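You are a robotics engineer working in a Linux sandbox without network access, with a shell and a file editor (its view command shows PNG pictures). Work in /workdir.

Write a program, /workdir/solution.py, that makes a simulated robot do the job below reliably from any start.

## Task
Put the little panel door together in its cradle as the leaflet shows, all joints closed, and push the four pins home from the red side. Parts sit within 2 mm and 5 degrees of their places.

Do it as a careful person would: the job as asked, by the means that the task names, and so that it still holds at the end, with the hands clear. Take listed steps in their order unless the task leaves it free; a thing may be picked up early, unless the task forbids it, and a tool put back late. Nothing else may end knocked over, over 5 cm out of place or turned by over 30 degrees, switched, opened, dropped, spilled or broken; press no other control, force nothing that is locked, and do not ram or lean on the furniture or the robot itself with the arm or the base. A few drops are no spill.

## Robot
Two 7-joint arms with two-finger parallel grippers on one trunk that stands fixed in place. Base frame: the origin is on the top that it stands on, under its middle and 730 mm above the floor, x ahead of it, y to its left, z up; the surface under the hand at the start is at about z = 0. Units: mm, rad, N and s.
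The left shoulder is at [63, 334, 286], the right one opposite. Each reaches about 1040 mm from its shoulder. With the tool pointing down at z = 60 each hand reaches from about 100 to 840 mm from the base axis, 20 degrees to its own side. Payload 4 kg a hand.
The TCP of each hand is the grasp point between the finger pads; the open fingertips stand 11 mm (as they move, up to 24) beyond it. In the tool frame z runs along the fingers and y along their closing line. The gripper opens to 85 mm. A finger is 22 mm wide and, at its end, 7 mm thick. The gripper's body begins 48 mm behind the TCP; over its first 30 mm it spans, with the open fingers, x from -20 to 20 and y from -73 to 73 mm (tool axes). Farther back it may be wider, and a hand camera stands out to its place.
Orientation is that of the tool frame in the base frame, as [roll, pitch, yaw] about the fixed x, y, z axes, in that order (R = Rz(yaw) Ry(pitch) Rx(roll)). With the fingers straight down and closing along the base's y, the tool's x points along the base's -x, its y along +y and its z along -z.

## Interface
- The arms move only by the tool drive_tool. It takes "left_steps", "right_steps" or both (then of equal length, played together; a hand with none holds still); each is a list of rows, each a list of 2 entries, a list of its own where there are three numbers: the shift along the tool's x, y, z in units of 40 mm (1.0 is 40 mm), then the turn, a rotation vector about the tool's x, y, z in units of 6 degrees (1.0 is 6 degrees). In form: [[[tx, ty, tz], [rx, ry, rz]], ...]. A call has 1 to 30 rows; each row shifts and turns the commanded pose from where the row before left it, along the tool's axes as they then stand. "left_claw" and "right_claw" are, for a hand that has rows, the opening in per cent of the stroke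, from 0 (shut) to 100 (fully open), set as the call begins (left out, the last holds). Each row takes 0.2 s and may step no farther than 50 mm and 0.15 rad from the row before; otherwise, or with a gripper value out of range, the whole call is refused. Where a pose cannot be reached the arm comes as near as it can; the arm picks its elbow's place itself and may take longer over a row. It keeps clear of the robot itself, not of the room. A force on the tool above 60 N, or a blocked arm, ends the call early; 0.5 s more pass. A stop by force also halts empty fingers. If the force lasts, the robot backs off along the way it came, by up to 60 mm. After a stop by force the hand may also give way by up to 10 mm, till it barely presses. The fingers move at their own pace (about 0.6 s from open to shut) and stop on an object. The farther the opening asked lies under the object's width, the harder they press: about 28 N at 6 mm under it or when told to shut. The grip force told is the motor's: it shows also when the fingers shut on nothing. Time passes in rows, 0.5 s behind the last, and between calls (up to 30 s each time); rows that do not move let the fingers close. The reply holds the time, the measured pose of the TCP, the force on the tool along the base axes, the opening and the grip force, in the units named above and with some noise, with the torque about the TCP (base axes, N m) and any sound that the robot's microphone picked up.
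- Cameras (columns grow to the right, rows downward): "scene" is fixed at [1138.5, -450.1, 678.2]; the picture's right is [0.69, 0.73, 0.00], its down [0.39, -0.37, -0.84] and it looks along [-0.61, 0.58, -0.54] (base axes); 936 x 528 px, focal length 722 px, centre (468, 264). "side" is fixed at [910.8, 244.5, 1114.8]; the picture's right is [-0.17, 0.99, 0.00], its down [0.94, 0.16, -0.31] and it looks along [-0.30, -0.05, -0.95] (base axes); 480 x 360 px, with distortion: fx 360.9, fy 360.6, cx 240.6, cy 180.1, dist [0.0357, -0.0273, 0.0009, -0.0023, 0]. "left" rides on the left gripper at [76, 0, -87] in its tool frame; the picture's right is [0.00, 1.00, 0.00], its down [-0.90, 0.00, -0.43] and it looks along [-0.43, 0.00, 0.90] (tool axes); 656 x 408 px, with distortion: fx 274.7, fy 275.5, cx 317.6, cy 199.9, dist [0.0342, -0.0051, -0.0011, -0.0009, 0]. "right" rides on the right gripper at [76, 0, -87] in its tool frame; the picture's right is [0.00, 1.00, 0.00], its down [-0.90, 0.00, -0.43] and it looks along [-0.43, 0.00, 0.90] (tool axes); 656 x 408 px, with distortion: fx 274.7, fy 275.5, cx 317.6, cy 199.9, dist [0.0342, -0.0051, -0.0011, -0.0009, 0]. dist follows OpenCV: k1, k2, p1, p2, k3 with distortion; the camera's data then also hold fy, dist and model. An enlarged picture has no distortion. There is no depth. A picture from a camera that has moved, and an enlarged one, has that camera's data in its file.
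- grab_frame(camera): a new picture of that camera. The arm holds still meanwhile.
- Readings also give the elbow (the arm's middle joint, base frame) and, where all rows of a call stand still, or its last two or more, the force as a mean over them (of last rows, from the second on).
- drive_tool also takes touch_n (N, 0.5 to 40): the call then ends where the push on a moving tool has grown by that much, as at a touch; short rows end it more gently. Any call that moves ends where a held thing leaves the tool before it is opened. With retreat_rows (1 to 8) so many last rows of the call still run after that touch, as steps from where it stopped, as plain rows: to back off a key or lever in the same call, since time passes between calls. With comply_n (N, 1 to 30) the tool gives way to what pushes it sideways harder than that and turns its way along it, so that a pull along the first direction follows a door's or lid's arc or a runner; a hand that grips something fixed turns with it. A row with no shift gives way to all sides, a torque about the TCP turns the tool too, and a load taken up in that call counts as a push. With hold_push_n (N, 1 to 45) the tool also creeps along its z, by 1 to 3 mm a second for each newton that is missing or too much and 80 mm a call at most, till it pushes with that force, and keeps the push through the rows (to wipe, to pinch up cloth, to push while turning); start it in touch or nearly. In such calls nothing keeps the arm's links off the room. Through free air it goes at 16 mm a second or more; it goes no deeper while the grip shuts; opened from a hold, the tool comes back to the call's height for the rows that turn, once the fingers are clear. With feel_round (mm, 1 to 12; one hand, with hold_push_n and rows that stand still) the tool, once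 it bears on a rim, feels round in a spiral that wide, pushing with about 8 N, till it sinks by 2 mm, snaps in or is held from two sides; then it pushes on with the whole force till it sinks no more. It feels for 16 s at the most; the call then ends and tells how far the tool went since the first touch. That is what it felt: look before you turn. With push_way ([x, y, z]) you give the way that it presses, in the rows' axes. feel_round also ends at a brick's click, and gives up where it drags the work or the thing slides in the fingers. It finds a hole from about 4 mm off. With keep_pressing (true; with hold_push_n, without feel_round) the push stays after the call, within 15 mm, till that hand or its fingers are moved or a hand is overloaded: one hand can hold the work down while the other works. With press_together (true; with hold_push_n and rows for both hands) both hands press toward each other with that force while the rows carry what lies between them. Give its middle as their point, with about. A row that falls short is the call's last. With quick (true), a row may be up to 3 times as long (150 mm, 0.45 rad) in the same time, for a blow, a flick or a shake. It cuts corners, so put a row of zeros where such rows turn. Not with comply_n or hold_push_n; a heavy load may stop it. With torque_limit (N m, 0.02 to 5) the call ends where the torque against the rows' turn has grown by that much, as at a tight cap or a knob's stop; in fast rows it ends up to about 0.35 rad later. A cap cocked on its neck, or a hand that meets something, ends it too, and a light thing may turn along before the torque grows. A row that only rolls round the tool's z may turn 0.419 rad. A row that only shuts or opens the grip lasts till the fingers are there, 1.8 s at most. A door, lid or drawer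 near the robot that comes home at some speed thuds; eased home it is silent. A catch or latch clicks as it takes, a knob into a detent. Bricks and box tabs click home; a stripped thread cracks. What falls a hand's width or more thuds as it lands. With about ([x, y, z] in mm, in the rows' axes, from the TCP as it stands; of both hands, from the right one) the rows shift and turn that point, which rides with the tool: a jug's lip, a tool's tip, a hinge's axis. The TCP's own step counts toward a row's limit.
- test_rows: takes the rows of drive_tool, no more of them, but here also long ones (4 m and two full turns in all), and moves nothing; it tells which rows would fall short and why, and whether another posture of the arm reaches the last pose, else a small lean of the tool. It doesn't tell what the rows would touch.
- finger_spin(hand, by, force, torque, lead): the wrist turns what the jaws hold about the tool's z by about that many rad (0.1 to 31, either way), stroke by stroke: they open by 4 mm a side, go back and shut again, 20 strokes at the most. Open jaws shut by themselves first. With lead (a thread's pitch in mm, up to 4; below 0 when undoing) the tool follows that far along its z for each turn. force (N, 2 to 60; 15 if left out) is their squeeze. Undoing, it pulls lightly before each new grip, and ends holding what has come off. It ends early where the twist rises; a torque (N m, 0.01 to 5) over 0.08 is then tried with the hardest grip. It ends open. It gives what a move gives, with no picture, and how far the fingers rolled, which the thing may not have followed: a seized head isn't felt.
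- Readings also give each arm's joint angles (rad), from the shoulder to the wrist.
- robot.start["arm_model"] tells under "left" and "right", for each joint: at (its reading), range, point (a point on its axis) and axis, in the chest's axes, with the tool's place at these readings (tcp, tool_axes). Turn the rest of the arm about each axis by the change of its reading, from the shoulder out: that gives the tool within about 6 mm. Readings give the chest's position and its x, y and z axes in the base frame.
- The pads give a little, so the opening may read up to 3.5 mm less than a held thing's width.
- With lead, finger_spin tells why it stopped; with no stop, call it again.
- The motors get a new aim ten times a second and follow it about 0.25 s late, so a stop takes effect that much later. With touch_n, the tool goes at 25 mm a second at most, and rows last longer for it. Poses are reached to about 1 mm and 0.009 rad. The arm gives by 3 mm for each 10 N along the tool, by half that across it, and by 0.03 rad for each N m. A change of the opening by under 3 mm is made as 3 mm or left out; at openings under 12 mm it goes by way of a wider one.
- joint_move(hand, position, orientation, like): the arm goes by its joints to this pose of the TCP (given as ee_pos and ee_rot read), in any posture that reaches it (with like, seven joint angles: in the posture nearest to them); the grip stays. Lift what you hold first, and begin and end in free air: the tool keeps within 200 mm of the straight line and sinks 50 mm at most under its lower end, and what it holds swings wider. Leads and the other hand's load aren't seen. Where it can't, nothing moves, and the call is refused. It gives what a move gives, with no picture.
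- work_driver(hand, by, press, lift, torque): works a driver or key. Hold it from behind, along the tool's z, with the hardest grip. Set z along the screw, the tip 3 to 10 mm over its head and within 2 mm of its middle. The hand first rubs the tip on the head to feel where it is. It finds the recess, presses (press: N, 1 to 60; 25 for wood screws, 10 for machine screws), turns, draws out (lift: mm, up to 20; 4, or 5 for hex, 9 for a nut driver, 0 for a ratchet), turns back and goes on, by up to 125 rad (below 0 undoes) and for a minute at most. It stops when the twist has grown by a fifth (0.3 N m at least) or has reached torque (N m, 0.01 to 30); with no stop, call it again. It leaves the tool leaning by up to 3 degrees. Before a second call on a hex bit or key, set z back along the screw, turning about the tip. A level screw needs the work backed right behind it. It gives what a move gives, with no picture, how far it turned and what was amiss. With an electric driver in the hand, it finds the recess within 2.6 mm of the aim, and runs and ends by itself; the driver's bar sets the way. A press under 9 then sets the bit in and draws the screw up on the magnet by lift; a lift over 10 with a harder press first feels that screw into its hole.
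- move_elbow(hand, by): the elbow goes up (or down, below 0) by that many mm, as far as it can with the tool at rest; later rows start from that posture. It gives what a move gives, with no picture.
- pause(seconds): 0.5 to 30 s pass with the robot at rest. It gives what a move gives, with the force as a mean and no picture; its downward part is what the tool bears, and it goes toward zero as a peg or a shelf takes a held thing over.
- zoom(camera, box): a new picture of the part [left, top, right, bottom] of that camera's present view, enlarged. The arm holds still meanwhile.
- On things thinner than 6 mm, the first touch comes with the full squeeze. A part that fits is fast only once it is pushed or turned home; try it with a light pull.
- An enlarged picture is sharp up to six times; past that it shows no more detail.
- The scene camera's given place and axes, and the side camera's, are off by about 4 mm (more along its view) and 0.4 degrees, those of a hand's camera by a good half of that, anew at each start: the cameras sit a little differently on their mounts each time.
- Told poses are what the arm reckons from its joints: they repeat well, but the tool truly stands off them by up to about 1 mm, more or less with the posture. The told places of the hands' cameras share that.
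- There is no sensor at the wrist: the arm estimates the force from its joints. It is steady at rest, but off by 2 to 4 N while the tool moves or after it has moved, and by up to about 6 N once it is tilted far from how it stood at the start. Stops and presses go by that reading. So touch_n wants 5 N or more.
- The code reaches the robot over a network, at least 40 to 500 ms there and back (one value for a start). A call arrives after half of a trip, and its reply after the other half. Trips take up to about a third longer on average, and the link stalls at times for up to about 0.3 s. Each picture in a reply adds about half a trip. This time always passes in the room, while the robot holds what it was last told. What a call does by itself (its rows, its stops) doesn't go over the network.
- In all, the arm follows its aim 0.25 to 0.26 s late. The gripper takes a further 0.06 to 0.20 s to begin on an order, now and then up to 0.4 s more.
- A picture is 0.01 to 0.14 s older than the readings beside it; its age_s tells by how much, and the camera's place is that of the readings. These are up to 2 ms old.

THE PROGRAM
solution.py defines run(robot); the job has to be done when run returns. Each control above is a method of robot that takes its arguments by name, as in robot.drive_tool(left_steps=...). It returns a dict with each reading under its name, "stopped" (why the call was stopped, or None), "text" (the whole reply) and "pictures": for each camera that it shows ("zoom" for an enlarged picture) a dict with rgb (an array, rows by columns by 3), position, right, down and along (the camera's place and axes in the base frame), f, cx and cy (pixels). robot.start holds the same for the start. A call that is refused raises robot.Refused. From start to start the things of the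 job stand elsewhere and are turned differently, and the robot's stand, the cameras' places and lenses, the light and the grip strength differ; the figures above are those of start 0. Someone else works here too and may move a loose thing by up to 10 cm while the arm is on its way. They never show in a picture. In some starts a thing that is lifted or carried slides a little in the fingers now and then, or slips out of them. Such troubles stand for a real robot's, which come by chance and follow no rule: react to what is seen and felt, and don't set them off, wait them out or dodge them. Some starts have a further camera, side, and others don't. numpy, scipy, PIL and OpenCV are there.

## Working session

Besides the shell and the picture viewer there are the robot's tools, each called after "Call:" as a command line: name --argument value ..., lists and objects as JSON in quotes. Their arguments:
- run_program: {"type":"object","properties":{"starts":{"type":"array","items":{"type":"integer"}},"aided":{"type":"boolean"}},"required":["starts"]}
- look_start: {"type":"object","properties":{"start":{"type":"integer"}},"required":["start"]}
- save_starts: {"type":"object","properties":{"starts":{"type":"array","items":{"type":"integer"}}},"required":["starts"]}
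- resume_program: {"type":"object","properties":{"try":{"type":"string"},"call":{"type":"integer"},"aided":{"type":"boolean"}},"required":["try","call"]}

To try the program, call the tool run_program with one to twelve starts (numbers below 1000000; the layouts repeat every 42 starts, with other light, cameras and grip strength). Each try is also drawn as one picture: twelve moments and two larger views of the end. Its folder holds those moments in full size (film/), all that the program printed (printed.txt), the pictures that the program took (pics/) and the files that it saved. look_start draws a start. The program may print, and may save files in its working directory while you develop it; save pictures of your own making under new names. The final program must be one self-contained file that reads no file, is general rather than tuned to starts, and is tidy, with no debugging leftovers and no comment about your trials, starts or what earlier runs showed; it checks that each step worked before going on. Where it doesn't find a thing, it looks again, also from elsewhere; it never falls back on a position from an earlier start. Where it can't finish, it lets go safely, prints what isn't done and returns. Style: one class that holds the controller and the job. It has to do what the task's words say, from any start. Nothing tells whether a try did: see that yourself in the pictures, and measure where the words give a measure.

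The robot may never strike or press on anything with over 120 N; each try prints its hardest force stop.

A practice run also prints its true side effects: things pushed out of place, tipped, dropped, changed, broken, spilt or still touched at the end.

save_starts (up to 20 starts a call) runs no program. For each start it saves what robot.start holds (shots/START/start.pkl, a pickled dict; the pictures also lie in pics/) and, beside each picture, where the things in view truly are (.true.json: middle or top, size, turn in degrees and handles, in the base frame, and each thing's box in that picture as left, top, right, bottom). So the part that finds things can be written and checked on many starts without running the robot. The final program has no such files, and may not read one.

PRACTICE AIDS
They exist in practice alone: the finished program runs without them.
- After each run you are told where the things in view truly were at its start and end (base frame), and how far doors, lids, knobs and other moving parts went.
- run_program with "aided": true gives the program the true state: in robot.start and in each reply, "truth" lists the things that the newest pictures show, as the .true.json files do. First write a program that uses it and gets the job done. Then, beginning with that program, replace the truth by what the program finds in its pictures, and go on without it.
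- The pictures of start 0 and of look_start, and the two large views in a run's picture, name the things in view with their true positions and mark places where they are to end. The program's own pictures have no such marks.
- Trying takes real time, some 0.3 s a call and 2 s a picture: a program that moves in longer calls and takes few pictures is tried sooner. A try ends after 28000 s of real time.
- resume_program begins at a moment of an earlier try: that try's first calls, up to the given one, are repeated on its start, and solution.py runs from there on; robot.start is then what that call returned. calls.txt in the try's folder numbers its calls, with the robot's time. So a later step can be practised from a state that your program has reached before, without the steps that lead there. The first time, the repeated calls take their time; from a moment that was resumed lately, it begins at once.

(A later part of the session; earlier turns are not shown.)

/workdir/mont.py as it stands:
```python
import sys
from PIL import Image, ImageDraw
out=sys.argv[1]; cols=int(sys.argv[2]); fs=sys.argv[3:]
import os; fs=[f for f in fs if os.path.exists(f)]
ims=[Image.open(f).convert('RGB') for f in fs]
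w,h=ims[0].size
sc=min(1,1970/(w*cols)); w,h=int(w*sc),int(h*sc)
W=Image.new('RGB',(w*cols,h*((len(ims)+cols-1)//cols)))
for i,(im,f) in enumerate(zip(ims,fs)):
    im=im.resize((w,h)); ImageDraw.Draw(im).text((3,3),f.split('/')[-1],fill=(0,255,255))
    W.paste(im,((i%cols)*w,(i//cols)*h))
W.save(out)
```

```bash
cd /workdir && cat dev/d_find.py
```

```text
# ---------------------------------------------------------------- finding things

@cached
def colour_maps(view):
    """For each colour, how well each pixel agrees with it, from -1 to 1."""
    light, warm, yellow = np.moveaxis(tones(view, 1.0), -1, 0)
    agree, table = np.zeros((7,) + light.shape, np.float32), np.percentile(warm, 60)
    agree[OAK] = np.minimum((yellow - 0.13) / 0.06, (warm - 0.3) / 0.1)
    agree[OAK] = np.where(view.rgb[..., 1] > 215, np.maximum(agree[OAK], (yellow - 0.02) / 0.06), agree[OAK])
    agree[BEECH] = np.minimum((yellow - 0.02) / 0.08, (warm - 0.2) / 0.15)
    agree[GREY] = (table - 0.2 - warm) / 0.1
    agree[PAPER] = np.minimum((table - 0.08 - warm) / 0.1, (light - np.median(light) + 0.3) / 0.2)
    agree[RED] = np.minimum((-0.2 - yellow) / 0.08, (-0.25 * warm - yellow) / 0.08)
    agree[WALNUT] = np.minimum((0.05 - yellow) / 0.06, (warm - 0.2) / 0.15)
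    return np.tanh(agree)


@cached
def edge_maps(view, blur):
    """For each of twelve directions, how much nearer each pixel is to such an edge than those round it."""
    image = tones(view, 0.8) * np.float32([1, 0.7, 0.7])
    gx, gy = cv2.Sobel(image, -1, 1, 0) / 4, cv2.Sobel(image, -1, 0, 1) / 4
    xx, xy, yy = (gx * gx).sum(-1), (gx * gy).sum(-1), (gy * gy).sum(-1)
    angle, strength = 0.5 * np.arctan2(2 * xy, xx - yy), np.sqrt(np.hypot(2 * xy, xx - yy))
    ridge = cv2.Canny(*(np.int16(1000 * strength * f(angle)) for f in (np.cos, np.sin)), 30, 50, L2gradient=True) > 0
    sure = ridge * strength ** 2 / (strength ** 2 + 0.09 ** 2)
    maps = []
    for k in range(12):
        edges = np.float32(sure * np.exp(-(wrap(2 * angle - k * np.pi / 6) / 0.5) ** 2))
        near = np.minimum(cv2.GaussianBlur(edges, (0, 0), blur) * 2.5 * blur, 1)
        maps.append(np.float16(near - cv2.blur(near, (31, 31))))
    return np.array(maps)


def on_edges(view, uv, run, blur=1.5):
    direction = np.rint(np.arctan2(run[..., 1], run[..., 0]) * 12 / np.pi + 6).astype(int) % 12
    return edge_maps(view, blur)[(direction, *pixels(view, uv))] * in_frame(view, uv)


@cached
def segments(view):
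    """The straight edges of a view, as the pixels at their ends, the longest first."""
    image, detector = tones(view, 0.5), cv2.createLineSegmentDetector(quant=1.5)
    found = [detector.detect(np.uint8(np.clip(128 + (image - np.median(image, (0, 1))) @ mix, 0, 255)))[0]
             for mix in ((80, 0, 0), (0, 110, 110))]
    ends = np.concatenate([np.zeros((0, 1, 4))] + [f for f in found if f is not None]).reshape(-1, 2, 2)
    length = np.linalg.norm(ends[:, 1] - ends[:, 0], axis=1)
    return ends[np.argsort(-length)[:(length > 16).sum()]]


def segments_beside(view, colour, most):
    """The longest straight edges that have this colour on one side."""
    ends = segments(view)
    run = ends[:, 1] - ends[:, 0]
    along = ends[:, :1] + np.linspace(0.1, 0.9, 7)[:, None] * run[:, None]
    side = 3 * unit(run)[:, None, ::-1] * (-1, 1)
    agree = [colour_maps(view)[colour][pixels(view, along + s * side)].mean(1) for s in (-1, 1)]
    return ends[np.maximum(*agree) > -0.05][:most]


def rough_scores(form, poses, views, count=70, blur=1.5):
    """How well the pictures bear out a thing of this shape at each pose, whatever may hide it."""
    rng = np.random.default_rng(0)
    odds = form.span * form.convex
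    k = rng.choice(len(odds), min(count, np.count_nonzero(odds)), replace=False, p=odds / odds.sum())
    s = slice(0, count // 2)
    score, poses = np.zeros(len(poses)), poses.astype(np.float32)
    for view, first in product(views, range(0, len(poses), 4000)):
        M = inverse(view.T) @ poses[first:first + 4000]
        eye = inverse(M)[:, :3, 3]

        def pixel(points):
            p = apply(M, points)
            return view.f * p[..., :2] / np.maximum(p[..., 2:], 1) + view.centre

        def facing(normals, points):
            return eye @ normals.T > (normals * points).sum(1)

        uv, spots = pixel(form.points[k]), pixel(form.spots[s])
        shown = facing(form.normals[k, 0], form.points[k]) | facing(form.normals[k, 1], form.points[k])
        edges = shown * on_edges(view, uv, pixel(form.points[k] + form.along[k]) - uv, blur)
        agree = colour_maps(view)[(form.spot_colours[s], *pixels(view, spots))] * in_frame(view, spots)
        score[first:first + 4000] += edges.mean(1) + 0.4 * (agree * facing(form.spot_normals[s], form.spots[s])).mean(1)
    return score / len(views)


def colour_support(part, views, screens):
    """How well the part's faces have their colours in the pictures, from -1 to 1."""
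    form, agree = part.shape, [np.zeros(1)]
    for view in views:
        toward = unit(apply(inverse(part.T), view.T[:3, 3]) - form.spots)
        keep = in_sight(view, part, form.spots, screens, (toward * form.spot_normals).sum(1) > 0.25)
        uv = project(view, apply(part.T, form.spots[keep]))[0]
        agree.append(colour_maps(view)[(form.spot_colours[keep], *pixels(view, uv))])
    return np.concatenate(agree).mean()


def distinct(form, poses, scores, most, gap):
    """The best poses that lie at least gap mm from each better one."""
    poses = poses[np.argsort(-scores)[:3000]]
    tips = form.boxes[:, :3, 3].mean(0) + np.diag(np.abs(form.corners).max(0))
    marks = np.stack([apply(poses @ same, tips) for same in form.same], 1)
    left, chosen = np.arange(len(poses)), []
    while len(left) and len(chosen) < most:
        chosen.append(left[0])
        left = left[np.linalg.norm(marks[left] - marks[left[0], 0], axis=-1).max(-1).min(-1) > gap]
    return poses[chosen]


STANDING = (3, 3, 0.4), (0.1, 0.1, 1.2)
LANDMARK_EDGES = {"cradle": (RED, [((0, -45, 40), X, 130), ((0, -65, 40), X, 130)]),
                  "leaflet": (PAPER, [((0, -96, 1), X, 210), ((0, 55, 263), X, 210)])}
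LANDMARK_EDGES["rail board"] = LANDMARK_EDGES["stile board"] = (
    GREY, [((s * 125, 0, 9), Y, 155) for s in (-1, 1)] + [((0, s * 155, 9), X, 125) for s in (-1, 1)])


def find_standing(kind, views, known):
    """A thing that stands on the table: its best pose with one of its level edges on an edge in a picture."""
    colour, edges = LANDMARK_EDGES[kind]
    poses = [np.zeros((0, 4, 4))]
    for view, (middle, way, half) in product(views, edges):
        look = rays(view, segments_beside(view, colour, 60))
        ends = view.T[:3, 3] + look * (middle[2] - view.T[2, 3]) / np.minimum(look[..., 2:], -1e-3)
        for a, b in ends:
            slack = half - np.linalg.norm(b - a) / 2
            if -10 < slack < 0.7 * half and np.linalg.norm(a) < 1300:
                yaw = np.arctan2(*(b - a)[1::-1]) - np.arctan2(way[1], way[0]) + np.array([[0], [np.pi]])
                R, shift = axis_turn(Z, yaw), np.arange(-slack - 10, slack + 11, 8)[:, None]
                poses.append(pose(R, (a + b) / 2 + shift * unit(b - a) - R @ middle).reshape(-1, 4, 4))
    poses, form, screens = np.concatenate(poses), SHAPES[kind], boxes_of(known)
    best = Record(score=-np.inf)
    poses = distinct(form, poses, rough_scores(form, poses, views, 90, 2.5), 10, 25)
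    for T in [*poses, *poses[:3] @ pose(turn(np.pi * Z))]:
        found = thing(kind, T)
        fit([found], views, screens, freedom((8, 8, 0.4), (0.1, 0.1, 2)), (4, 3, 2))
        share, amount = edge_support([found], views, screens, 2.5)
        found.share, found.amount, found.colour = share, amount, colour_support(found, views, screens)
        found.score = (share - 0.4 + 0.3 * found.colour) * np.sqrt(amount)
        if found.score > best.score and clearance(boxes_of([found]), screens) > -6:
            best = found
    return best


def lines_in_space(views, colour, centre, radius, screens, most):
    """Straight edges of things of this colour round centre, matched between views, as the points at their ends."""
    looks = [rays(view, segments_beside(view, colour, 140)) for view in views]
    lines = [np.zeros((0, 2, 3))]
    for (one, a), (other, b) in combinations(zip(views, looks), 2):
        eye, base = one.T[:3, 3], other.T[:3, 3] - one.T[:3, 3]
        normals, own = unit(np.cross(b[:, 0], b[:, 1])), unit(np.cross(a[:, 0], a[:, 1]))
        i, j = np.nonzero(np.abs(own @ normals.T) < np.cos(7 * DEG))
        rate = np.einsum("nkc,nc->nk", a[i], normals[j])
        ends = eye + a[i] * ((normals[j] @ base)[:, None] / np.where(np.abs(rate) < 1e-6, 1e-6, rate))[..., None]
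        run = b[j, 1] - b[j, 0]
        at = np.einsum("nkc,nc->nk", unit(ends - eye - base) - b[j, :1], run) / (run ** 2).sum(1)[:, None]
        overlap = np.minimum(at.max(1), 1) - np.maximum(at.min(1), 0)
        length = np.linalg.norm(ends[:, 1] - ends[:, 0], axis=1)
        lines.append(ends[(overlap > 0.6 * np.minimum(np.ptp(at, axis=1), 1)) & (length > 28) & (length < 285)
                          & (ends[..., 2].min(1) > -4) & (ends[..., 2].max(1) < 260)
                          & (np.linalg.norm(ends.mean(1) - centre, axis=1) < radius)])
    lines = np.concatenate(lines)
    points = lines[:, :1] + np.linspace(0.05, 0.95, 9)[:, None] * (lines[:, 1:] - lines[:, :1])
    taken = inside(box_planes(grown(screens, 2.0)), points.reshape(-1, 3)).reshape(-1, 9).mean(1)
    lines, points = lines[taken < 0.6], points[taken < 0.6]
    length, score = np.linalg.norm(lines[:, 1] - lines[:, 0], axis=1), np.zeros(len(lines))
    for view in views:
        uv = project(view, points)[0]
        score += np.maximum(on_edges(view, uv, uv[:, -1:] - uv[:, :1], 1.0).mean(1), 0) ** 2
    left, chosen = np.argsort(-score * np.minimum(length, 110) ** 0.3), []
    while len(left) and len(chosen) < most:
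        a, b = lines[left[0]]
        chosen.append(left[0])
        left = left[np.linalg.norm(np.cross(lines[left] - a, unit(b - a)), axis=-1).max(1) > 3.5]
    return lines[chosen]


# The axis along which a part's long edges run, half their length, and how far they lie from its middle.
LONG_EDGES = {"stile": [(X, 135, 18, 9)], "end rail": [(Z, RAIL_BODY, 18, 9)],
              "panel": [(Z, 62.5, 47.5, 2.6), (X, 46, 66, 1.5)]}


def poses_on_lines(form, edge, lines, views):
    """Poses of a part that put this edge of it on one of the lines."""
    axis, half, wide, thick = edge
    slack = half - np.linalg.norm(lines[:, 1] - lines[:, 0], axis=1) / 2
    lines, slack = lines[slack > -8], np.maximum(slack[slack > -8], 0) + 3
    way = unit(lines[:, 1] - lines[:, 0])
    rolls = pose(axis_turn(Z, np.linspace(0, 2 * np.pi, int(wide * 4 / 3), endpoint=False)))
    corners = np.concatenate([rolls @ pose(frame(axis, Y).T, (wide, side, 0)) for side in (-thick, thick)])
    poses = pose(frame(way, Z + 1e-3 * X), lines.mean(1))[:, None] @ corners
    score = rough_scores(form, poses.reshape(-1, 4, 4), views, 40).reshape(poses.shape[:2])
    poses = np.take_along_axis(poses, np.argsort(-score)[:, :4, None, None], 1)
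    poses = np.concatenate([np.zeros((0, 4, 4, 4))] + [shifted(T, np.arange(-s, s, 4)[:, None, None] * w)
                                                      for T, s, w in zip(poses, slack, way)]).reshape(-1, 4, 4)
    return poses[apply(poses, form.corners)[..., 2].min(1) > -7]


def variants(part):
    """What the part might also be, as far as its outer size tells."""
    if part.kind == "panel":
        return [thing("panel", part.T)]
    if part.kind == "stile":
        return [thing("stile", part.T @ pose(turn(angle * X))) for angle in (0, np.pi)]
    return [thing("centre rail", part.T)] + [thing("end rail", part.T @ pose(turn(angle * Z))) for angle in (0, np.pi)]


def judge(part, views, screens, within=1.2):
    """Scores a part that has been fitted: the edges that it explains, less those that it lacks."""
    part.share, part.amount = edge_support([part], views, screens, within)
    part.colour = colour_support(part, views, screens)
    part.score = (part.share - 0.42 + 0.25 * min(part.colour - 0.4, 0.1)) * part.amount
    return part.score


def loose(part, shift, reach):
    """The freedom to shift by that much and to turn till the part's far points have moved by reach."""
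    size = np.abs(part.shape.corners).max(0)
    return freedom(shift, np.minimum(reach / DEG / np.hypot(size[[1, 2, 0]], size[[2, 0, 1]]), 8), part.T[:3, :3])


def best_variant(part, views, screens):
    """Makes the part the variant that fits best."""
    options = variants(part)
    for option in options:
        fit([option], views, screens, loose(option, 1.5, 1.5), (1.5, 1.0))
        judge(option, views, screens)
    vars(part).update(vars(max(options, key=lambda option: option.score)))


def tone_step(part, view, screens, inner, outer, normal):
    """How much the inner points of a face differ in tone from the outer ones beside them, and how well that shows.

    inner is (n, 3), outer is (n, k, 3), both in the part's frame.
    """
    points = np.concatenate([inner[:, None], outer], 1)
    flat = points.reshape(-1, 3)
    shown = np.zeros(len(flat), bool)
    shown[in_sight(view, part, flat + 0.3 * normal, screens, ~shown)] = True
    shown = shown.reshape(len(inner), -1).all(1)
    facing = unit(apply(inverse(part.T), view.T[:3, 3]) - inner.mean(0)) @ normal
    if facing < 0.2 or shown.mean() < 0.25:
        return 0.0, 0.0
    uv, depth = project(view, apply(part.T, points[shown].reshape(-1, 3)))
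    tone = tones(view, 0.6)[pixels(view, uv)].reshape(shown.sum(), -1, 3)
    step = np.linalg.norm(np.median(tone[:, 1:] - tone[:, :1], axis=0), axis=-1).min()
    return step, np.clip(6 * facing * view.f / depth.mean() - 2, 0, 5) / 5 * min(2 * shown.mean(), 1)


def groove_sign(part, views, screens, face, along):
    """The evidence for a groove in the face with this middle, from points at these offsets along it."""
    inner = face + along + np.linspace(-1.5, 1.5, 3)[np.arange(len(along)) % 3, None] * Y
    steps = [tone_step(part, view, screens, inner, (face + along)[:, None] + (5.6 * Y, -5.6 * Y), unit(face))
             for view in views]
    return sum(sure * np.clip((step - 0.13) / 0.07, -1, 1) for step, sure in steps)


def hole_sign(part, views, screens):
    """The evidence for holes in a rail's tenons."""
    sign = 0.0
    for view, side, end in product(views, (1, -1), (1, -1)):
        hole = np.array((0, 2.8 * side, 71 * end))
        step, sure = tone_step(part, view, screens, circle(hole, 1.6, Y, 8),
                               circle(hole, 0.5, Y, 8)[:, None] + (7 * X, -7 * X), side * Y)
        sign += 0.5 * sure * np.clip((step - 0.2) / 0.1, -1, 1)
    return sign


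def identify(part, views, screens):
    """The variant of a stile or rail that its grooves and holes point to, and by how much it leads."""
    if part.kind == "stile":
        along = np.r_[-100:-18:6, 20:101:6][:, None] * X
        signs = [groove_sign(part, views, screens, s * 18 * Z, along) for s in (1, -1)]
        pattern = [(1, -1), (-1, 1)]
    else:
        signs = [groove_sign(part, views, screens, s * 18 * X, np.r_[-52:53:4][:, None] * Z) for s in (1, -1)]
        signs.append(hole_sign(part, views, screens))
        pattern = [(1, 1, -1), (1, -1, 1), (-1, 1, 1)]
    odds = np.array(pattern) @ np.tanh(np.array(signs) / 2)
    return variants(part)[odds.argmax()], np.diff(np.sort(odds))[-1]


def find_wooden(kind, count, views, known, centre, radius):
    """Up to count rails, stiles or panels, lying any way, that are not among the known things."""
    found, form = [], SHAPES[kind]
    for _ in range(count + 1):
        screens = np.concatenate([ROOM[:1], boxes_of(known + found)])
        lines = lines_in_space(views, form.spot_colours[0], centre, radius, screens[1:], 70)
        poses = np.concatenate([poses_on_lines(form, edge, lines, views) for edge in LONG_EDGES[kind]])
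        poses = poses[clearance(placed(poses, form.boxes), screens, 1) > -7]
        tried = [thing(kind, T) for T in distinct(form, poses, rough_scores(form, poses, views), 16, 12)]
        for part in tried:
            fit([part], views, screens, loose(part, 3, 3), (2, 1.3))
            judge(part, views, screens)
        before = len(found)
        for part in sorted(tried, key=lambda part: -part.score):
            screens = np.concatenate([ROOM[:1], boxes_of(known + found)])
            if len(found) == count or part.share < 0.42 or clearance(boxes_of([part]), screens) < -6:
                continue
            for shift in (5, 2):
                fit([part], views, screens, loose(part, shift, shift), (2, 1.3))
                best_variant(part, views, screens)
            if (part.share > (0.55 if len(found) == before else 0.68) and part.share + 0.4 * part.colour > 0.72
                    and part.amount > 50 and clearance(boxes_of([part]), screens) > -3.5):
                found.append(part)
        if len(found) in (before, count):
            break
    return found


@cached
def red_spots(view):
    """The middles and areas, in pixels, of the view's red patches."""
    light, warm, yellow = np.moveaxis(tones(view, 1.0), -1, 0)
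    red = (warm - yellow) / 2
    mask = np.uint8((yellow < np.median(yellow) - 0.25) & (red > 0.4) & (yellow < -0.4 * red))
    _, _, stats, middles = cv2.connectedComponentsWithStats(cv2.morphologyEx(mask, cv2.MORPH_OPEN, np.ones((3, 3))))
    return middles[1:], stats[1:, cv2.CC_STAT_AREA]


def find_pins(count, views, known):
    """Up to count pins, lying or standing, that are not among the known things."""
    form, heads = SHAPES["pin"], [np.zeros((0, 3))]
    for view, height in product(views, (7.5, 16.5, 38, 47)):
        middles, areas = red_spots(view)
        look = rays(view, middles)
        far = (height - view.T[2, 3]) / np.minimum(look[:, 2], -1e-3)
        size = areas * (far / view.f) ** 2 * np.abs(look @ view.T[:3, 2]) ** 3
        heads.append((view.T[:3, 3] + look * far[:, None])[(size > 70) & (size < 1100) & (far < 800)])
    heads, found = np.concatenate(heads), []
    fixed = np.concatenate([ROOM[1:], boxes_of(known)])
    heads = heads[~inside(box_planes(grown(fixed, 2)), heads)]
    votes = np.zeros(len(heads))
    for view in views:
        uv = project(view, heads)[0]
        votes += (colour_maps(view)[RED][pixels(view, uv)] + 0.5) * in_frame(view, uv)
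    heads = heads[np.argsort(-votes)[:min(60, (votes > 0.5).sum())]]
    yaw = np.arange(24) * 15 * DEG
    turns = np.concatenate([frame(turn(yaw[:, None] * Z) @ (np.cos(tip) * X + np.sin(tip) * Z), Z) for tip in (0, 0.3)]
                           + [[np.eye(3), turn(np.pi * X)]])
    poses = (pose(turns, heads[:, None]) @ pose(p=(0, 0, -12))).reshape(-1, 4, 4)
    for _ in range(count + 2):
        screens = np.concatenate([ROOM[:1], boxes_of(known + found)])
        poses = poses[clearance(placed(poses, form.boxes), screens, 1) > -5]
        if len(found) == count or not len(poses):
            break
        scores = rough_scores(form, poses, views, 60)
        near = np.linalg.norm(apply(poses, [12 * Z])[:, 0] - apply(poses[scores.argmax()], 12 * Z), axis=1) < 14
        tried = []
        for i in np.nonzero(near)[0][np.argsort(-scores[near])]:
            if len(tried) < 5 and all(poses[i, :3, 2] @ other.T[:3, 2] < 0.9 for other in tried):
                tried.append(thing("pin", poses[i]))
        for part, shift in product(tried, (3, 1.5)):
            fit([part], views, screens, loose(part, shift, shift), (2, 1.3))
            judge(part, views, screens)
        best, poses = max(tried, key=lambda part: part.score), poses[~near]
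        if best.share > 0.45 and best.colour > 0.1 and clearance(boxes_of([best]), screens) > -3.5:
            found.append(best)
    return found


def find_panels(board, views, known):
    """The panels in the board's stands that are not among the known things."""
    found, screens = [], boxes_of(known)
    for at in PANEL_STANDS:
        panel = thing("panel", board.T @ pose(p=at) @ PANEL_IN_STAND)
        if clearance(boxes_of([panel]), boxes_of([t for t in known if t.kind == "panel"])) > 0:
            fit([panel], views, screens, freedom(1, (2, 1, 1), panel.T[:3, :3]))
            judge(panel, views, screens)
            log("panel", panel.share, panel.amount, panel.colour)
            if panel.share > 0.35 and panel.colour > 0.2 and panel.amount > 30:
                found.append(panel)
    return found
```

```bash
cd /workdir && sed -n 95,289p dev/b_shapes.py
```

```text
ROOM = np.array([box(3000, 3000, (-200, 0)), box(75, 75, (0, 140)), box((-150, 35), 45, (140, 900)),
                 box((5, 115), (275, 385), (0, 350)), box((5, 115), (-385, -275), (0, 350))])


def wall(start, way, distance, height=2000):
    """A box over all that lies farther than distance from start, that way."""
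    return bar(start + distance * way, start + (distance + 500) * way, Z, 2000, height)


def hand_boxes(opening):
    return np.concatenate([finger_boxes(opening), HAND_BODY])


def link_boxes(arm, q):
    """Boxes round the forearm and the outer half of the upper arm."""
    _, points, axes = forward(arm, q)
    ends = points[..., 2:4, :], points[..., [3, 5], :]
    way = unit(ends[1] - ends[0])
    return bar(ends[0] - 45 * way, ends[1] + 45 * way, axes[..., 3:4, :], 54, 54)


# ---------------------------------------------------------------- the things of the job

def block(x, y, z):
    return np.array(list(product(span(x), span(y), span(z))), float)


def mirrored(points, axis):
    return [points, points * (1 - 2 * axis)]


def circle(centre, radius, normal, corners=10):
    u = np.roll(normal, 1)
    angle = np.arange(corners)[:, None] * 2 * np.pi / corners
    return np.array(centre) + radius * (np.cos(angle) * u + np.sin(angle) * np.cross(normal, u))


def patch(x, y, z):
    return block(x, y, (z, z))[[0, 2, 6, 4]]


def planes_of(pieces):
    """The face planes of convex pieces, padded to one length."""
    planes = [np.unique(np.round(ConvexHull(points).equations, 6) + 0.0, axis=0) for points in pieces]
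    most = max(map(len, planes))
    return np.array([np.r_[p, np.tile([0, 0, 0, -1.0], (most - len(p), 1))] for p in planes])


def inside(planes, points):
    return ((planes[..., :3] @ points.T + planes[..., 3:]).max(1) < 1e-4).any(0)


def edges_of(points, planes):
    on = np.abs(points @ planes[:, :3].T + planes[:, 3]) < 1e-3
    for i, j in zip(*np.nonzero(np.triu(on.T.astype(int) @ on, 1) > 1)):
        ends = points[on[:, i] & on[:, j]]
        along = ends @ np.cross(planes[i, :3], planes[j, :3])
        if np.ptp(along) > 1e-3:
            yield ends[along.argmin()], ends[along.argmax()], planes[i, :3], planes[j, :3]


def face_spots(pieces, planes, count):
    """Points spread evenly over the outer faces, as rows of place, normal and the piece's number."""
    rng = np.random.default_rng(0)
    hulls = [ConvexHull(points) for points in pieces]
    corners = np.concatenate([hull.points[hull.simplices] for hull in hulls])
    tags = np.concatenate([np.c_[hull.equations[:, :3], np.full(len(hull.simplices), i)]
                           for i, hull in enumerate(hulls)])
    area = np.linalg.norm(np.cross(corners[:, 1] - corners[:, 0], corners[:, 2] - corners[:, 0]), axis=1)
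    chosen = rng.choice(len(area), 5 * count, p=area / area.sum())
    points = np.einsum("nk,nkc->nc", rng.dirichlet((1.5, 1.5, 1.5), len(chosen)), corners[chosen])
    free = ~np.any([inside(planes, points + reach * tags[chosen, :3]) for reach in (0.5, 7)], axis=0)
    return np.c_[points, tags[chosen]][free][:count]


def shape(pieces, colours, boxes, marks=(), same=(), step=7.0, smooth=False):
    """A thing's model: convex pieces with their colours, outlines marked on them, and coarse boxes.

    same lists the turns, in half turns, that leave the thing as it was.
    """
    planes = planes_of(pieces)
    edges = [edge for points, own in zip(pieces, planes) for edge in edges_of(points, own)]
    edges += [(a, b, normal, normal) for line, normal in marks for a, b in zip(line, np.roll(line, 1, 0))]
    samples = []
    for a, b, n1, n2 in edges:
        length = np.linalg.norm(b - a)
        count = max(1, round(length / np.clip(length / 5, step / 2, step)))
        points = a + (np.arange(count)[:, None] + 0.5) / count * (b - a)
        filled = np.ones(count)
        if n1 is not n2:
            u, v = 0.1 * np.linalg.pinv(np.array([n1, n2])).T
            filled = np.sum([inside(planes, points + s * u + t * v) for s, t in product((-1, 1), repeat=2)], 0)
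        samples += [np.r_[p, unit(b - a), n1, n2, length / count, f == 1] for p, f in zip(points, filled) if f % 2]
    samples, spots = np.array(samples), face_spots(pieces, planes, 150)
    colours = np.array(colours + colours[-1:] * (len(pieces) - len(colours)))
    corners = np.concatenate(pieces)
    return Record(planes=planes, points=samples[:, :3], along=samples[:, 3:6], span=samples[:, 12],
                  normals=samples[:, 6:12].reshape(-1, 2, 3), convex=samples[:, 13] > 0, smooth=smooth,
                  spots=spots[:, :3], spot_normals=spots[:, 3:6], spot_colours=colours[spots[:, 6].astype(int)],
                  boxes=np.array(boxes), radius=np.linalg.norm(corners, axis=1).max(), corners=corners,
                  same=[pose()] + [pose(turn(np.pi * axis)) for axis in same])


OAK, BEECH, GREY, RED, WALNUT, PAPER, PLAIN = range(7)
BASE_TOP, BOARD_TOP = 40.0, 9.0
MORTISE_PITCH, RAIL_BODY, RAIL_END = 117.0, 59.0, 83.0
PIN_END, PIN_NECK = 26.0, -2.0


def cradle_shape():
    def fence(sign, top):
        return np.r_[block(85, (sign * 9.35, sign * 23.35), (40, top - 3)),
                     block(85, (sign * 12.3, sign * 23.35), (top, top))]
    stop = np.r_[block((135.6, 149.7), 20, (40, 51)), block((138.6, 149.7), 20, (54, 54))]
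    return shape([block(150, 70, (0, 40)), fence(1, 64), fence(-1, 54), *mirrored(stop, X)], [BEECH],
                 [box(150, 70, (0, 40)), box(85, (9.4, 23.4), (40, 64)), box(85, (-23.4, -9.4), (40, 54)),
                  box((135.6, 150), 20, (40, 54)), box((-150, -135.6), 20, (40, 54))],
                 marks=[(patch(130, (-65, -45), 40), Z)], step=10)


def stile_shape():
    pieces = [block(135, 9, (-18, -10)), *mirrored(block(135, (3.05, 9), (-10, 18)), Y),
              *mirrored(block((127, 135), 3.05, (-10, 18)), X), *mirrored(block((10.1, 107), 3.05, (-10, 10.3)), X)]
    holes = [(circle((x * MORTISE_PITCH, 9 * y, 6), 4.1, y * Y), y * Y) for x, y in product((-1, 1), repeat=2)]
    return shape(pieces, [OAK], [box(135, 9, 18)], marks=holes, same=[Z], step=9)


def rail_shape(end):
    tenon = np.r_[block(9.85, 2.8, (RAIL_BODY, RAIL_END - 3)), block(7.5, 1.8, (RAIL_END, RAIL_END))]
    pieces = [*mirrored(block(18, (3.05, 9), RAIL_BODY), Y), block((-18 if end else -10, 10), 3.05, RAIL_BODY),
              *mirrored(tenon, Z)]
    holes = [(circle((0, 2.8 * y, 71 * z), 4.4, y * Y), y * Y) for y, z in product((-1, 1), repeat=2)]
    return shape(pieces, [OAK], [box(18, 9, RAIL_BODY), box(9.9, 2.8, RAIL_END)], marks=holes if end else (),
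                 same=[X] if end else [X, Y, Z], step=7)


def panel_shape():
    pieces = [np.r_[block(47.5, 2.6, 62.5), block(45.6, 1.3, 66.5)],
              np.r_[block(36.5, 2.6, 55.5), block(24.6, 6.9, 43.6)]]
    return shape(pieces, [WALNUT], [box(47.5, 2.6, 66.5), box(31, 7, 50)], same=[X, Y, Z], step=8)


def pin_shape():
    def lathe(*profile):
        return np.concatenate([circle((0, 0, z), r, Z, 20) for z, r in profile])
    head = lathe((PIN_NECK, 7.1), (PIN_NECK + 0.5, 7.55), (PIN_END - 1.2, 7.55), (PIN_END, 6.5))
    shaft = lathe((-PIN_END, 1.9), (-19.5, 3.8), (PIN_NECK, 3.8))
    return shape([head, shaft], [RED, PLAIN], [box(7, 7, (PIN_NECK, PIN_END)), box(3.5, 3.5, (-PIN_END, PIN_NECK))],
                 same=[k / 12 * Z for k in range(1, 24)], step=4, smooth=True)


PANEL_STANDS, PANEL_IN_STAND = ((40, -5, 0), (-40, -100, 0)), pose(p=78.5 * Z)


def rail_board_shape():
    pieces = [block(125, 155, (0, 9)), block(110, (81, 109), (9, 35))]
    boxes = [box(125, 155, (0, 9)), box(110, (81, 109), (9, 35))]
    for at in PANEL_STANDS:
        pieces += [p + at for p in [block(55, 14, (9, 21)), *mirrored(block((40, 55), 14, (21, 49)), X)]]
        boxes += list(placed(pose(p=at), np.array([box(55, 14, (9, 21)), box((40, 55), 14, (21, 49)),
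                                                   box((-55, -40), 14, (21, 49))])))
    slots = [(patch((x - 10.3, x + 10.3), (91.7, 98.3), 35), Z) for x in (-80, 0, 80)]
    return shape(pieces, [GREY, BEECH], boxes, marks=slots, step=12)


def stile_board_shape():
    holes = [(circle((-75, y, 35), 3.8, Z, 8), Z) for y in (-105, -35, 35, 105)]
    return shape([block(125, 155, (0, 9)), block((-88, -62), 125, (9, 35))], [GREY, BEECH],
                 [box(125, 155, (0, 9)), box((-88, -62), 125, (9, 35))], marks=holes, step=12)


def leaflet_shape():
    foot, top = np.array((0, -96, 1)), np.array((0, 55, 263))
    sheet = pose(frame(np.cross(X, top - foot), top - foot), foot)
    cells = [(apply(sheet, patch((x, x + 102), (y, y + 133), 0.5)), sheet[:3, 2])
             for x, y in ((-204, 6), (0, 6), (-102, 139), (102, 139), (102, 6))]
    return shape([apply(sheet, block(210, (0, 302), 0.5))], [PAPER],
                 [bar(foot, top, Y, 210, 3), box(210, 96, (0, 2)), box(140, (20, 96), (0, 200))], marks=cells, step=16)


SHAPES = {"cradle": cradle_shape(), "stile": stile_shape(), "end rail": rail_shape(True),
          "centre rail": rail_shape(False), "panel": panel_shape(), "pin": pin_shape(),
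          "rail board": rail_board_shape(), "stile board": stile_board_shape(), "leaflet": leaflet_shape()}


def thing(kind, T):
    return Record(kind=kind, shape=SHAPES[kind], T=T, out=None)


def family(kind):
    return kind.split()[-1]


def boxes_of(things):
    return np.concatenate([placed(t.T, t.shape.boxes) for t in things] + [NO_BOXES])
```

```bash
cd /workdir && grep -h "found pin" runs/01[4-9]*/log.txt | awk '{print $(NF-2), $(NF-1), $NF}' | sort -n | awk 'NR<=24 || NR%12==0' | tr '\n' ';'; echo; grep -c . runs/018*/log.txt; grep -h "SLIPPED" runs/0*/log.txt | wc -l; grep "SLIPPED" runs/0*/log.txt
```

```text
0.46 59.90 0.38;0.47 63.54 0.30;0.49 69.37 0.32;0.49 80.45 0.20;0.51 15.66 0.42;0.53 46.51 0.20;0.54 22.41 0.63;0.55 33.02 0.33;0.59 22.61 0.77;0.60 20.80 0.76;0.61 12.85 0.43;0.62 109.71 0.50;0.64 27.27 0.45;0.66 17.11 0.65;0.68 106.53 0.65;0.68 14.82 0.70;0.69 95.01 0.55;0.70 105.01 0.61;0.70 107.64 0.55;0.70 110.65 0.65;0.70 75.79 0.66;0.70 82.37 0.69;0.71 105.69 0.49;0.71 72.29 0.50;0.73 103.62 0.64;0.74 107.71 0.68;0.75 107.82 0.71;0.76 86.82 0.78;0.78 106.85 0.54;0.83 127.20 0.70;
runs/018_start10/log.txt:529
runs/018_start14/log.txt:154
runs/018_start2/log.txt:426
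runs/018_start22/log.txt:343
runs/018_start3/log.txt:418
runs/018_start4/log.txt:408
runs/018_start5/log.txt:439
runs/018_start6/log.txt:401
runs/018_start7/log.txt:492
runs/018_start8/log.txt:516
17
runs/014_start0/log.txt:404 SLIPPED pin [489.7 285.7 393.5] 0.00 , 0.3, 2.2]
runs/014_start14/log.txt:250 SLIPPED end rail [486.8 -12.2 52.9] 6.10 right_elbow: [106.1, -393.0, 699.1]
runs/014_start14/log.txt:288 SLIPPED end rail [422.9 -21.9 191.7] 0.00 t angles: [-0.325, 0.209, 0.766, 1.374, -0.145, 1.614, 1.6]
runs/014_start14/log.txt:561 SLIPPED pin [572.9 168.4 252.5] 0.00 oint angles: [0.283, 1.051, -0.014, 1.41, -1.759, 1.412, -2.22]
runs/014_start14/log.txt:1127 SLIPPED pin [650.6 255.9 101.9] 0.00  angles: [-0.335, 0.213, 0.756, 1.368, -0.143, 1.62, 1.072]
runs/014_start14/log.txt:1164 SLIPPED pin [415.0 185.2 378.1] 0.00 .6, 0.4, -1.8]
runs/014_start6/log.txt:1358 SLIPPED pin [513.1 104.3 382.9] 0.00 4, -0.2, 0.7]
runs/014_start7/log.txt:160 SLIPPED pin [449.9 -23.3 126.0] 0.00 t angles: [-0.892, 0.185, 0.033, 1.353, -0.01, 1.602, 0.93]
runs/014_start7/log.txt:188 SLIPPED pin [413.9 -25.5 120.6] 0.00  [-0.339, 0.208, 0.754, 1.374, -0.143, 1.613, 0.553]
runs/014_start7/log.txt:268 SLIPPED end rail [363.0 392.7 172.3] 0.00 right_joint angles: [-0.332, 0.209, 0.764, 1.372, -0.148, 1.614, -0.49]
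runs/018_start10/log.txt:98 SLIPPED stile [564.3 9.8 92.3] 0.00
runs/018_start10/log.txt:256 SLIPPED centre rail [512.0 -124.4 73.4] 0.00
runs/018_start10/log.txt:398 SLIPPED panel [616.2 351.3 301.4] 0.00
runs/018_start4/log.txt:192 SLIPPED end rail [515.4 453.0 23.7] 0.00
runs/018_start7/log.txt:150 SLIPPED centre rail [559.4 625.0 48.1] 0.00
runs/018_start7/log.txt:450 SLIPPED pin [411.9 -85.0 50.0] 0.00
runs/018_start7/log.txt:541 SLIPPED pin [522.9 893.2 485.0] 0.00
```

```bash
cd /workdir && sed -i 's/if best.share > 0.45 and best.colour > 0.1 and clearance(boxes_of(\[best\]), screens) > -3.5:/if best.share > 0.58 and best.colour > 0.25 and best.amount > 40 and clearance(boxes_of([best]), screens) > -3.5:/' dev/d_find.py && ls runs/022_start3/ && cat runs/022_start3/log.txt && python3 mont.py /tmp/m.jpg 1 runs/022_start3/s_*.jpg && sed -n 55,95p dev/b_shapes.py
```

```text
calls.txt
film
film.png
log.txt
pics
printed.txt
s_139_st.jpg
s_141_st.jpg
solution.py
132 [684.2 174.0 6.5] [-0.0 -0.0 1.0] ()
136     advance True 3.78 [-0.5 2.4 5.9] 44.70
137 touch corner [674.5 241.2 2.1] [1.6 0.5 2.6] (((684.00 172.00 7.00) 9.00 90))
138 eased corner [674.3 241.3 2.1] [1.3 -0.2 1.5] (((684.00 172.00 7.00) 9.00 90))
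139 TRUTH-OFF raised walnut panel [686.0 161.0 7.0] 10.00 90 13.09
139 lift8 corner [677.1 226.4 9.2] [0.1 0.5 -0.8] (((686.00 161.00 7.00) 10.00 90))
141 lift28 corner [677.4 219.9 28.8] [-0.3 2.4 0.3] (((686.00 161.00 7.00) 10.00 90))
    """For each set of boxes in moving (..., n, 4, 4), its least gap to the fixed boxes, at most cap."""
    flat = moving.reshape(-1, 4, 4)
    gaps = np.full(len(flat), float(cap))
    middles, size = flat[:, :3, 3].copy(), np.linalg.norm(flat[:, 3, :3], axis=1)
    if len(flat):
        low, high = (middles - size[:, None]).min(0), (middles + size[:, None]).max(0)
        fixed = fixed[separation(fixed, np.broadcast_to(box(*zip(low, high)), fixed.shape)) < cap]
    for B in fixed:
        outside = np.maximum(np.abs((middles - B[:3, 3]) @ B[:3, :3]) - B[3, :3], 0)
        near = np.nonzero(np.einsum("nc,nc->n", outside, outside) < (size + np.maximum(gaps, 0.01)) ** 2)[0]
        if len(near):
            gaps[near] = np.minimum(gaps[near], separation(flat[near], np.broadcast_to(B, (len(near), 4, 4))))
    return gaps.reshape(moving.shape[:-2]).min(-1)


# ---------------------------------------------------------------- the robot's body

def fingertip(opening):
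    """How far the fingertips stand beyond the TCP."""
    return np.sqrt(57 ** 2 - (opening / 2 - 6) ** 2) - 33


def finger_boxes(opening):
    w, tip = opening / 2, fingertip(opening)
    boxes = []
    for s in (-1, 1):
        knee = (0, s * (56 + 0.22 * w), -65 - 0.54 * w)
        boxes += [box(11, (s * w, s * (w + 7)), (tip - 38, tip)),
                  box(8, (s * (w + 7), s * (w + 13.5)), (tip - 40, tip - 7)),
                  box(15, (s * (w + 1.5), s * (w + 34)), (tip - 58, tip - 38)),
                  bar((0, s * (w + 7.5), tip - 48), (0, s * 13, -86), Y, 19.5, 6),
                  bar((0, s * (w + 27), tip - 48), knee, Y, 15, 8),
                  bar((0, s * 30, -88), np.array(knee) + (0, s * 6, -4), Y, 15, 9)]
    return np.array(boxes)


HAND_BODY = grown([box(15, 42, (-104, -49)), box(36, 36, (-146, -102)), box((-57, -30), 18, (-121, -83)),
                   box((64, 100), 17, (-118, -83)), box((36, 70), 8, (-129, -104)),
                   box((36, 80), 42, (-166, -140)), box(41, 41, (-355, -146))], 3)
NO_BOXES = np.zeros((0, 4, 4))
ROOM = np.array([box(3000, 3000, (-200, 0)), box(75, 75, (0, 140)), box((-150, 35), 45, (140, 900)),
```

View /tmp/m.jpg

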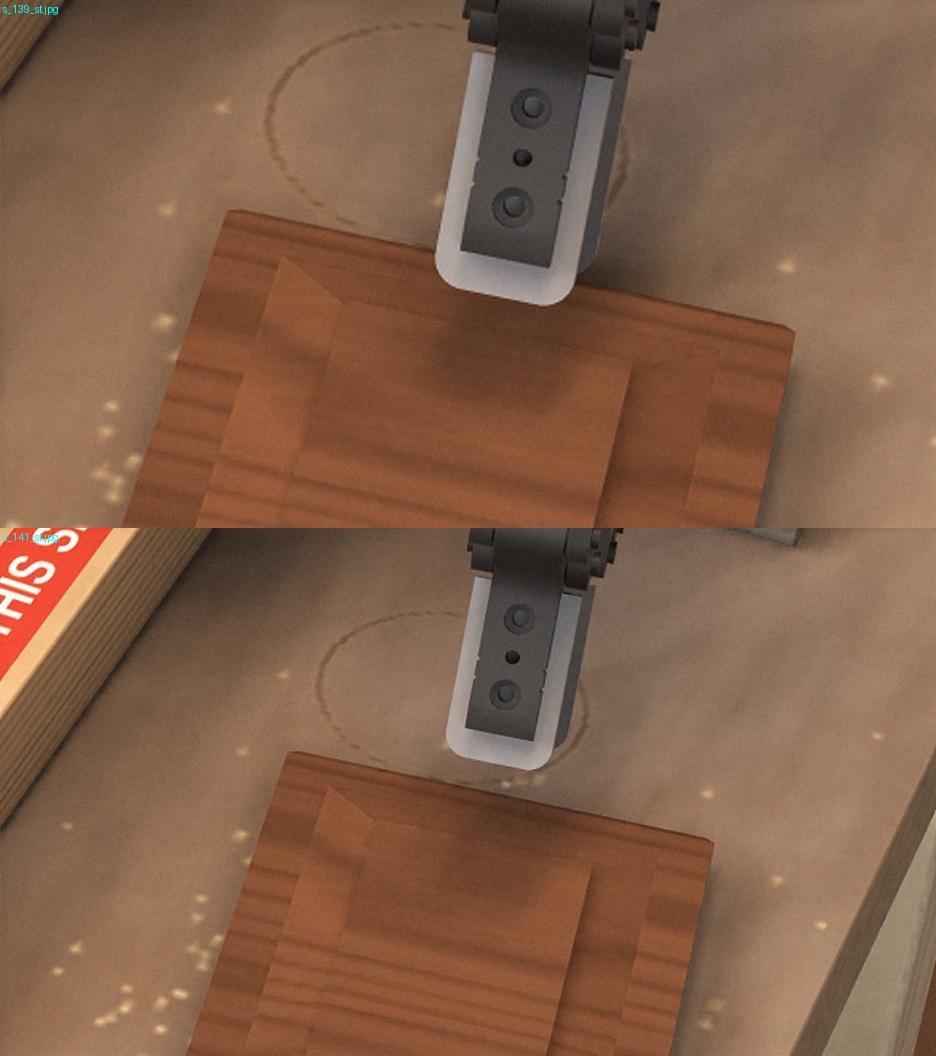

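```bash
cd /workdir && cat dev/top.py dev/ld.py && cd dev && python3 top.py 021_start3/ck_132 && cd .. && sed -n 1,54p dev/b_shapes.py && sed -n 1,110p dev/a_geom.py
```

```text
from ld import *
def top(j, extra=(), size=520, lo=(50,-450), span=1300):
    im=np.full((size,size,3),255,np.uint8); k=size/span
    def px(p): return np.int32(np.c_[size-(p[:,1]-lo[1])*k, size-(p[:,0]-lo[0]+150)*k]*8)
    B=[(b,(0,0,200) if t.kind in GRASPS else (90,90,90)) for t in j.things for b in boxes_of([t])]+[(b,(0,160,0)) for b in extra]
    for b,c in B:
        pts=block(*b[3,:3])@b[:3,:3].T+b[:3,3]
        cv2.polylines(im,[cv2.convexHull(px(pts))],True,c,1,cv2.LINE_AA,3)
    for h in HANDS: cv2.circle(im,tuple(px(j.arms[h].shoulder[None])[0]),40,(200,0,0),-1,cv2.LINE_AA,3)
    return im
if __name__=="__main__":
    ims=[top(job_at('/workdir/runs/%s.pkl'%c)) for c in sys.argv[1:]]
    cv2.imwrite('/tmp/top.png',np.vstack([np.hstack(ims[i:i+2]) for i in range(0,len(ims),2)]))
import sys, pickle
sys.path.insert(0, '/workdir')
from solution import *
import solution
def load(p): return pickle.load(open(p, 'rb'))
solution.log=lambda *a: print(*map(solution._fmt,a)); log=solution.log
def job_at(path,start=None):
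    import re
    s=int(re.search(r'start(\d+)',path)[1]); ck=load(path)
    j=DoorJob(Record(start=load(f'/workdir/shots/{s%42 if start is None else start}/start.pkl')))
    steps=j.steps
    vars(j).update(ck)
    for t in j.things: t.shape=SHAPES[t.kind]
    return j
def show(legs):
    return [(l.hand,l.part.kind,l.put.place and l.put.place.name,np.array(l.terms),l.width,l.take.tool[:3,2],l.put.tool[:3,2]) for l in legs or []]


# ---------------------------------------------------------------- boxes and clearance
# A box is a 4 x 4 pose whose last row holds its half sizes.

def span(v):
    return (-v, v) if np.isscalar(v) else v


def box(x, y, z):
    ends = np.array([span(x), span(y), span(z)], float)
    B = pose(p=ends.mean(1))
    B[3, :3] = np.abs(ends[:, 1] - ends[:, 0]) / 2
    return B


def bar(a, b, across, half_x, half_y):
    """A box from a to b, its y axis toward across."""
    a, b = np.asarray(a, float), np.asarray(b, float)
    B = pose(frame(b - a, across), (a + b) / 2)
    B[..., 3, 0], B[..., 3, 1], B[..., 3, 2] = half_x, half_y, np.linalg.norm(b - a, axis=-1) / 2
    return B


def placed(T, boxes):
    rigid = boxes.copy()
    rigid[..., 3, :3] = 0
    moved = T[..., None, :, :] @ rigid
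    moved[..., 3, :3] = boxes[..., 3, :3]
    return moved


def grown(boxes, margin):
    boxes = np.array(boxes)
    boxes[..., 3, :3] += margin
    return boxes


def separation(A, B):
    """The widest gap along a separating axis for pairs of boxes, below 0 where they overlap."""
    a, b = A[:, 3, :3], B[:, 3, :3]
    R = np.swapaxes(A[:, :3, :3], 1, 2) @ B[:, :3, :3]
    t = np.einsum("nij,ni->nj", A[:, :3, :3], B[:, :3, 3] - A[:, :3, 3])
    S = np.abs(R)
    gap = np.maximum((np.abs(t) - a - np.einsum("nij,nj->ni", S, b)).max(1),
                     (np.abs(np.einsum("nij,ni->nj", R, t)) - b - np.einsum("nij,ni->nj", S, a)).max(1))
    u, v = [1, 2, 0], [2, 0, 1]
    length = np.sqrt(np.maximum(1 - R ** 2, 0))
    cross = (np.abs(t[:, v, None] * R[:, u] - t[:, u, None] * R[:, v]) - a[:, u, None] * S[:, v]
             - a[:, v, None] * S[:, u] - b[:, None, u] * S[:, :, v] - b[:, None, v] * S[:, :, u])
    return np.maximum(gap, np.where(length > 0.05, cross / np.maximum(length, 0.05), -1e9).max((1, 2)))


def clearance(moving, fixed, cap=25.0):
"""Assembles the little panel door in its cradle and pins it from the red side.

Lengths are in mm, angles in rad, poses are 4 x 4 matrices in the robot's base frame.
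"""
from collections import Counter
from itertools import combinations, product
from types import SimpleNamespace as Record

import cv2
import numpy as np
from scipy.sparse.csgraph import dijkstra
from scipy.spatial import ConvexHull
from scipy.spatial.transform import Rotation

X, Y, Z = np.eye(3)
DEG = np.pi / 180
HANDS = ("left", "right")


# ---------------------------------------------------------------- poses

def unit(v):
    v = np.asarray(v, float)
    return v / np.maximum(np.linalg.norm(v, axis=-1, keepdims=True), 1e-12)


def turn(rotvec):
    return Rotation.from_rotvec(rotvec).as_matrix()


def turn_of(R):
    return Rotation.from_matrix(R).as_rotvec()


def pose(R=None, p=(0, 0, 0)):
    R = np.eye(3) if R is None else np.asarray(R, float)
    p = np.asarray(p, float)
    T = np.zeros(np.broadcast_shapes(R.shape[:-2], p.shape[:-1]) + (4, 4))
    T[..., :3, :3], T[..., :3, 3], T[..., 3, 3] = R, p, 1
    return T


def inverse(T):
    R = np.swapaxes(T[..., :3, :3], -1, -2)
    return pose(R, -(R @ T[..., :3, 3:])[..., 0])


def apply(T, points):
    return np.asarray(points, float) @ np.swapaxes(T[..., :3, :3], -1, -2) + (
        T[:3, 3] if T.ndim == 2 else T[..., None, :3, 3])


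def trued(T):
    """T with the rounding errors of its rotation taken out."""
    return pose(Rotation.from_matrix(T[:3, :3]).as_matrix(), T[:3, 3])


def shifted(T, v):
    return pose(T[..., :3, :3], T[..., :3, 3] + v)


def frame(z, y):
    """The rotation with this z axis and with its y axis as near to y as it can be."""
    z = unit(z)
    x = unit(np.cross(y, z))
    return np.stack(np.broadcast_arrays(x, np.cross(z, x), z), -1)


def between(A, B, share):
    """The poses at these shares of the straight way from A to B."""
    share = np.asarray(share, float)[..., None]
    R = A[:3, :3] @ turn(share * turn_of(A[:3, :3].T @ B[:3, :3]))
    return pose(R, A[:3, 3] + share * (B[:3, 3] - A[:3, 3]))


def apart(A, B):
    """The distance and the angle between two poses."""
    return np.linalg.norm(A[:3, 3] - B[:3, 3]), np.linalg.norm(turn_of(A[:3, :3].T @ B[:3, :3]))


def wrap(angle):
    return (angle + np.pi) % (2 * np.pi) - np.pi


def pointing_down(yaw):
    """The tool's orientation with the fingers straight down and the camera looking toward yaw."""
    return axis_turn(Z, yaw) @ np.diag([-1.0, 1, -1])


def among(item, items):
    return any(item is other for other in items)


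# ---------------------------------------------------------------- arm kinematics

def axis_turn(axis, angle):
    K = np.cross(np.eye(3), axis)
    angle = np.asarray(angle, float)[..., None, None]
    return np.eye(3) + np.sin(angle) * K + (1 - np.cos(angle)) * (K @ K)


def arm_from_model(model, chest):
    """The arm's axes with all joints at zero, in the base frame."""
    points, axes = np.array(model["point"], float), unit(model["axis"])
    tool = pose(np.array(model["tool_axes"]).T, model["tcp"])
    for i, angle in enumerate(model["at"]):
        R = axis_turn(axes[i], -angle)
        back = pose(R, points[i] - R @ points[i])
        points[i + 1:], axes[i + 1:], tool = apply(back, points[i + 1:]), axes[i + 1:] @ R.T, back @ tool
    points, axes, tool = apply(chest, points), axes @ chest[:3, :3].T, chest @ tool
```

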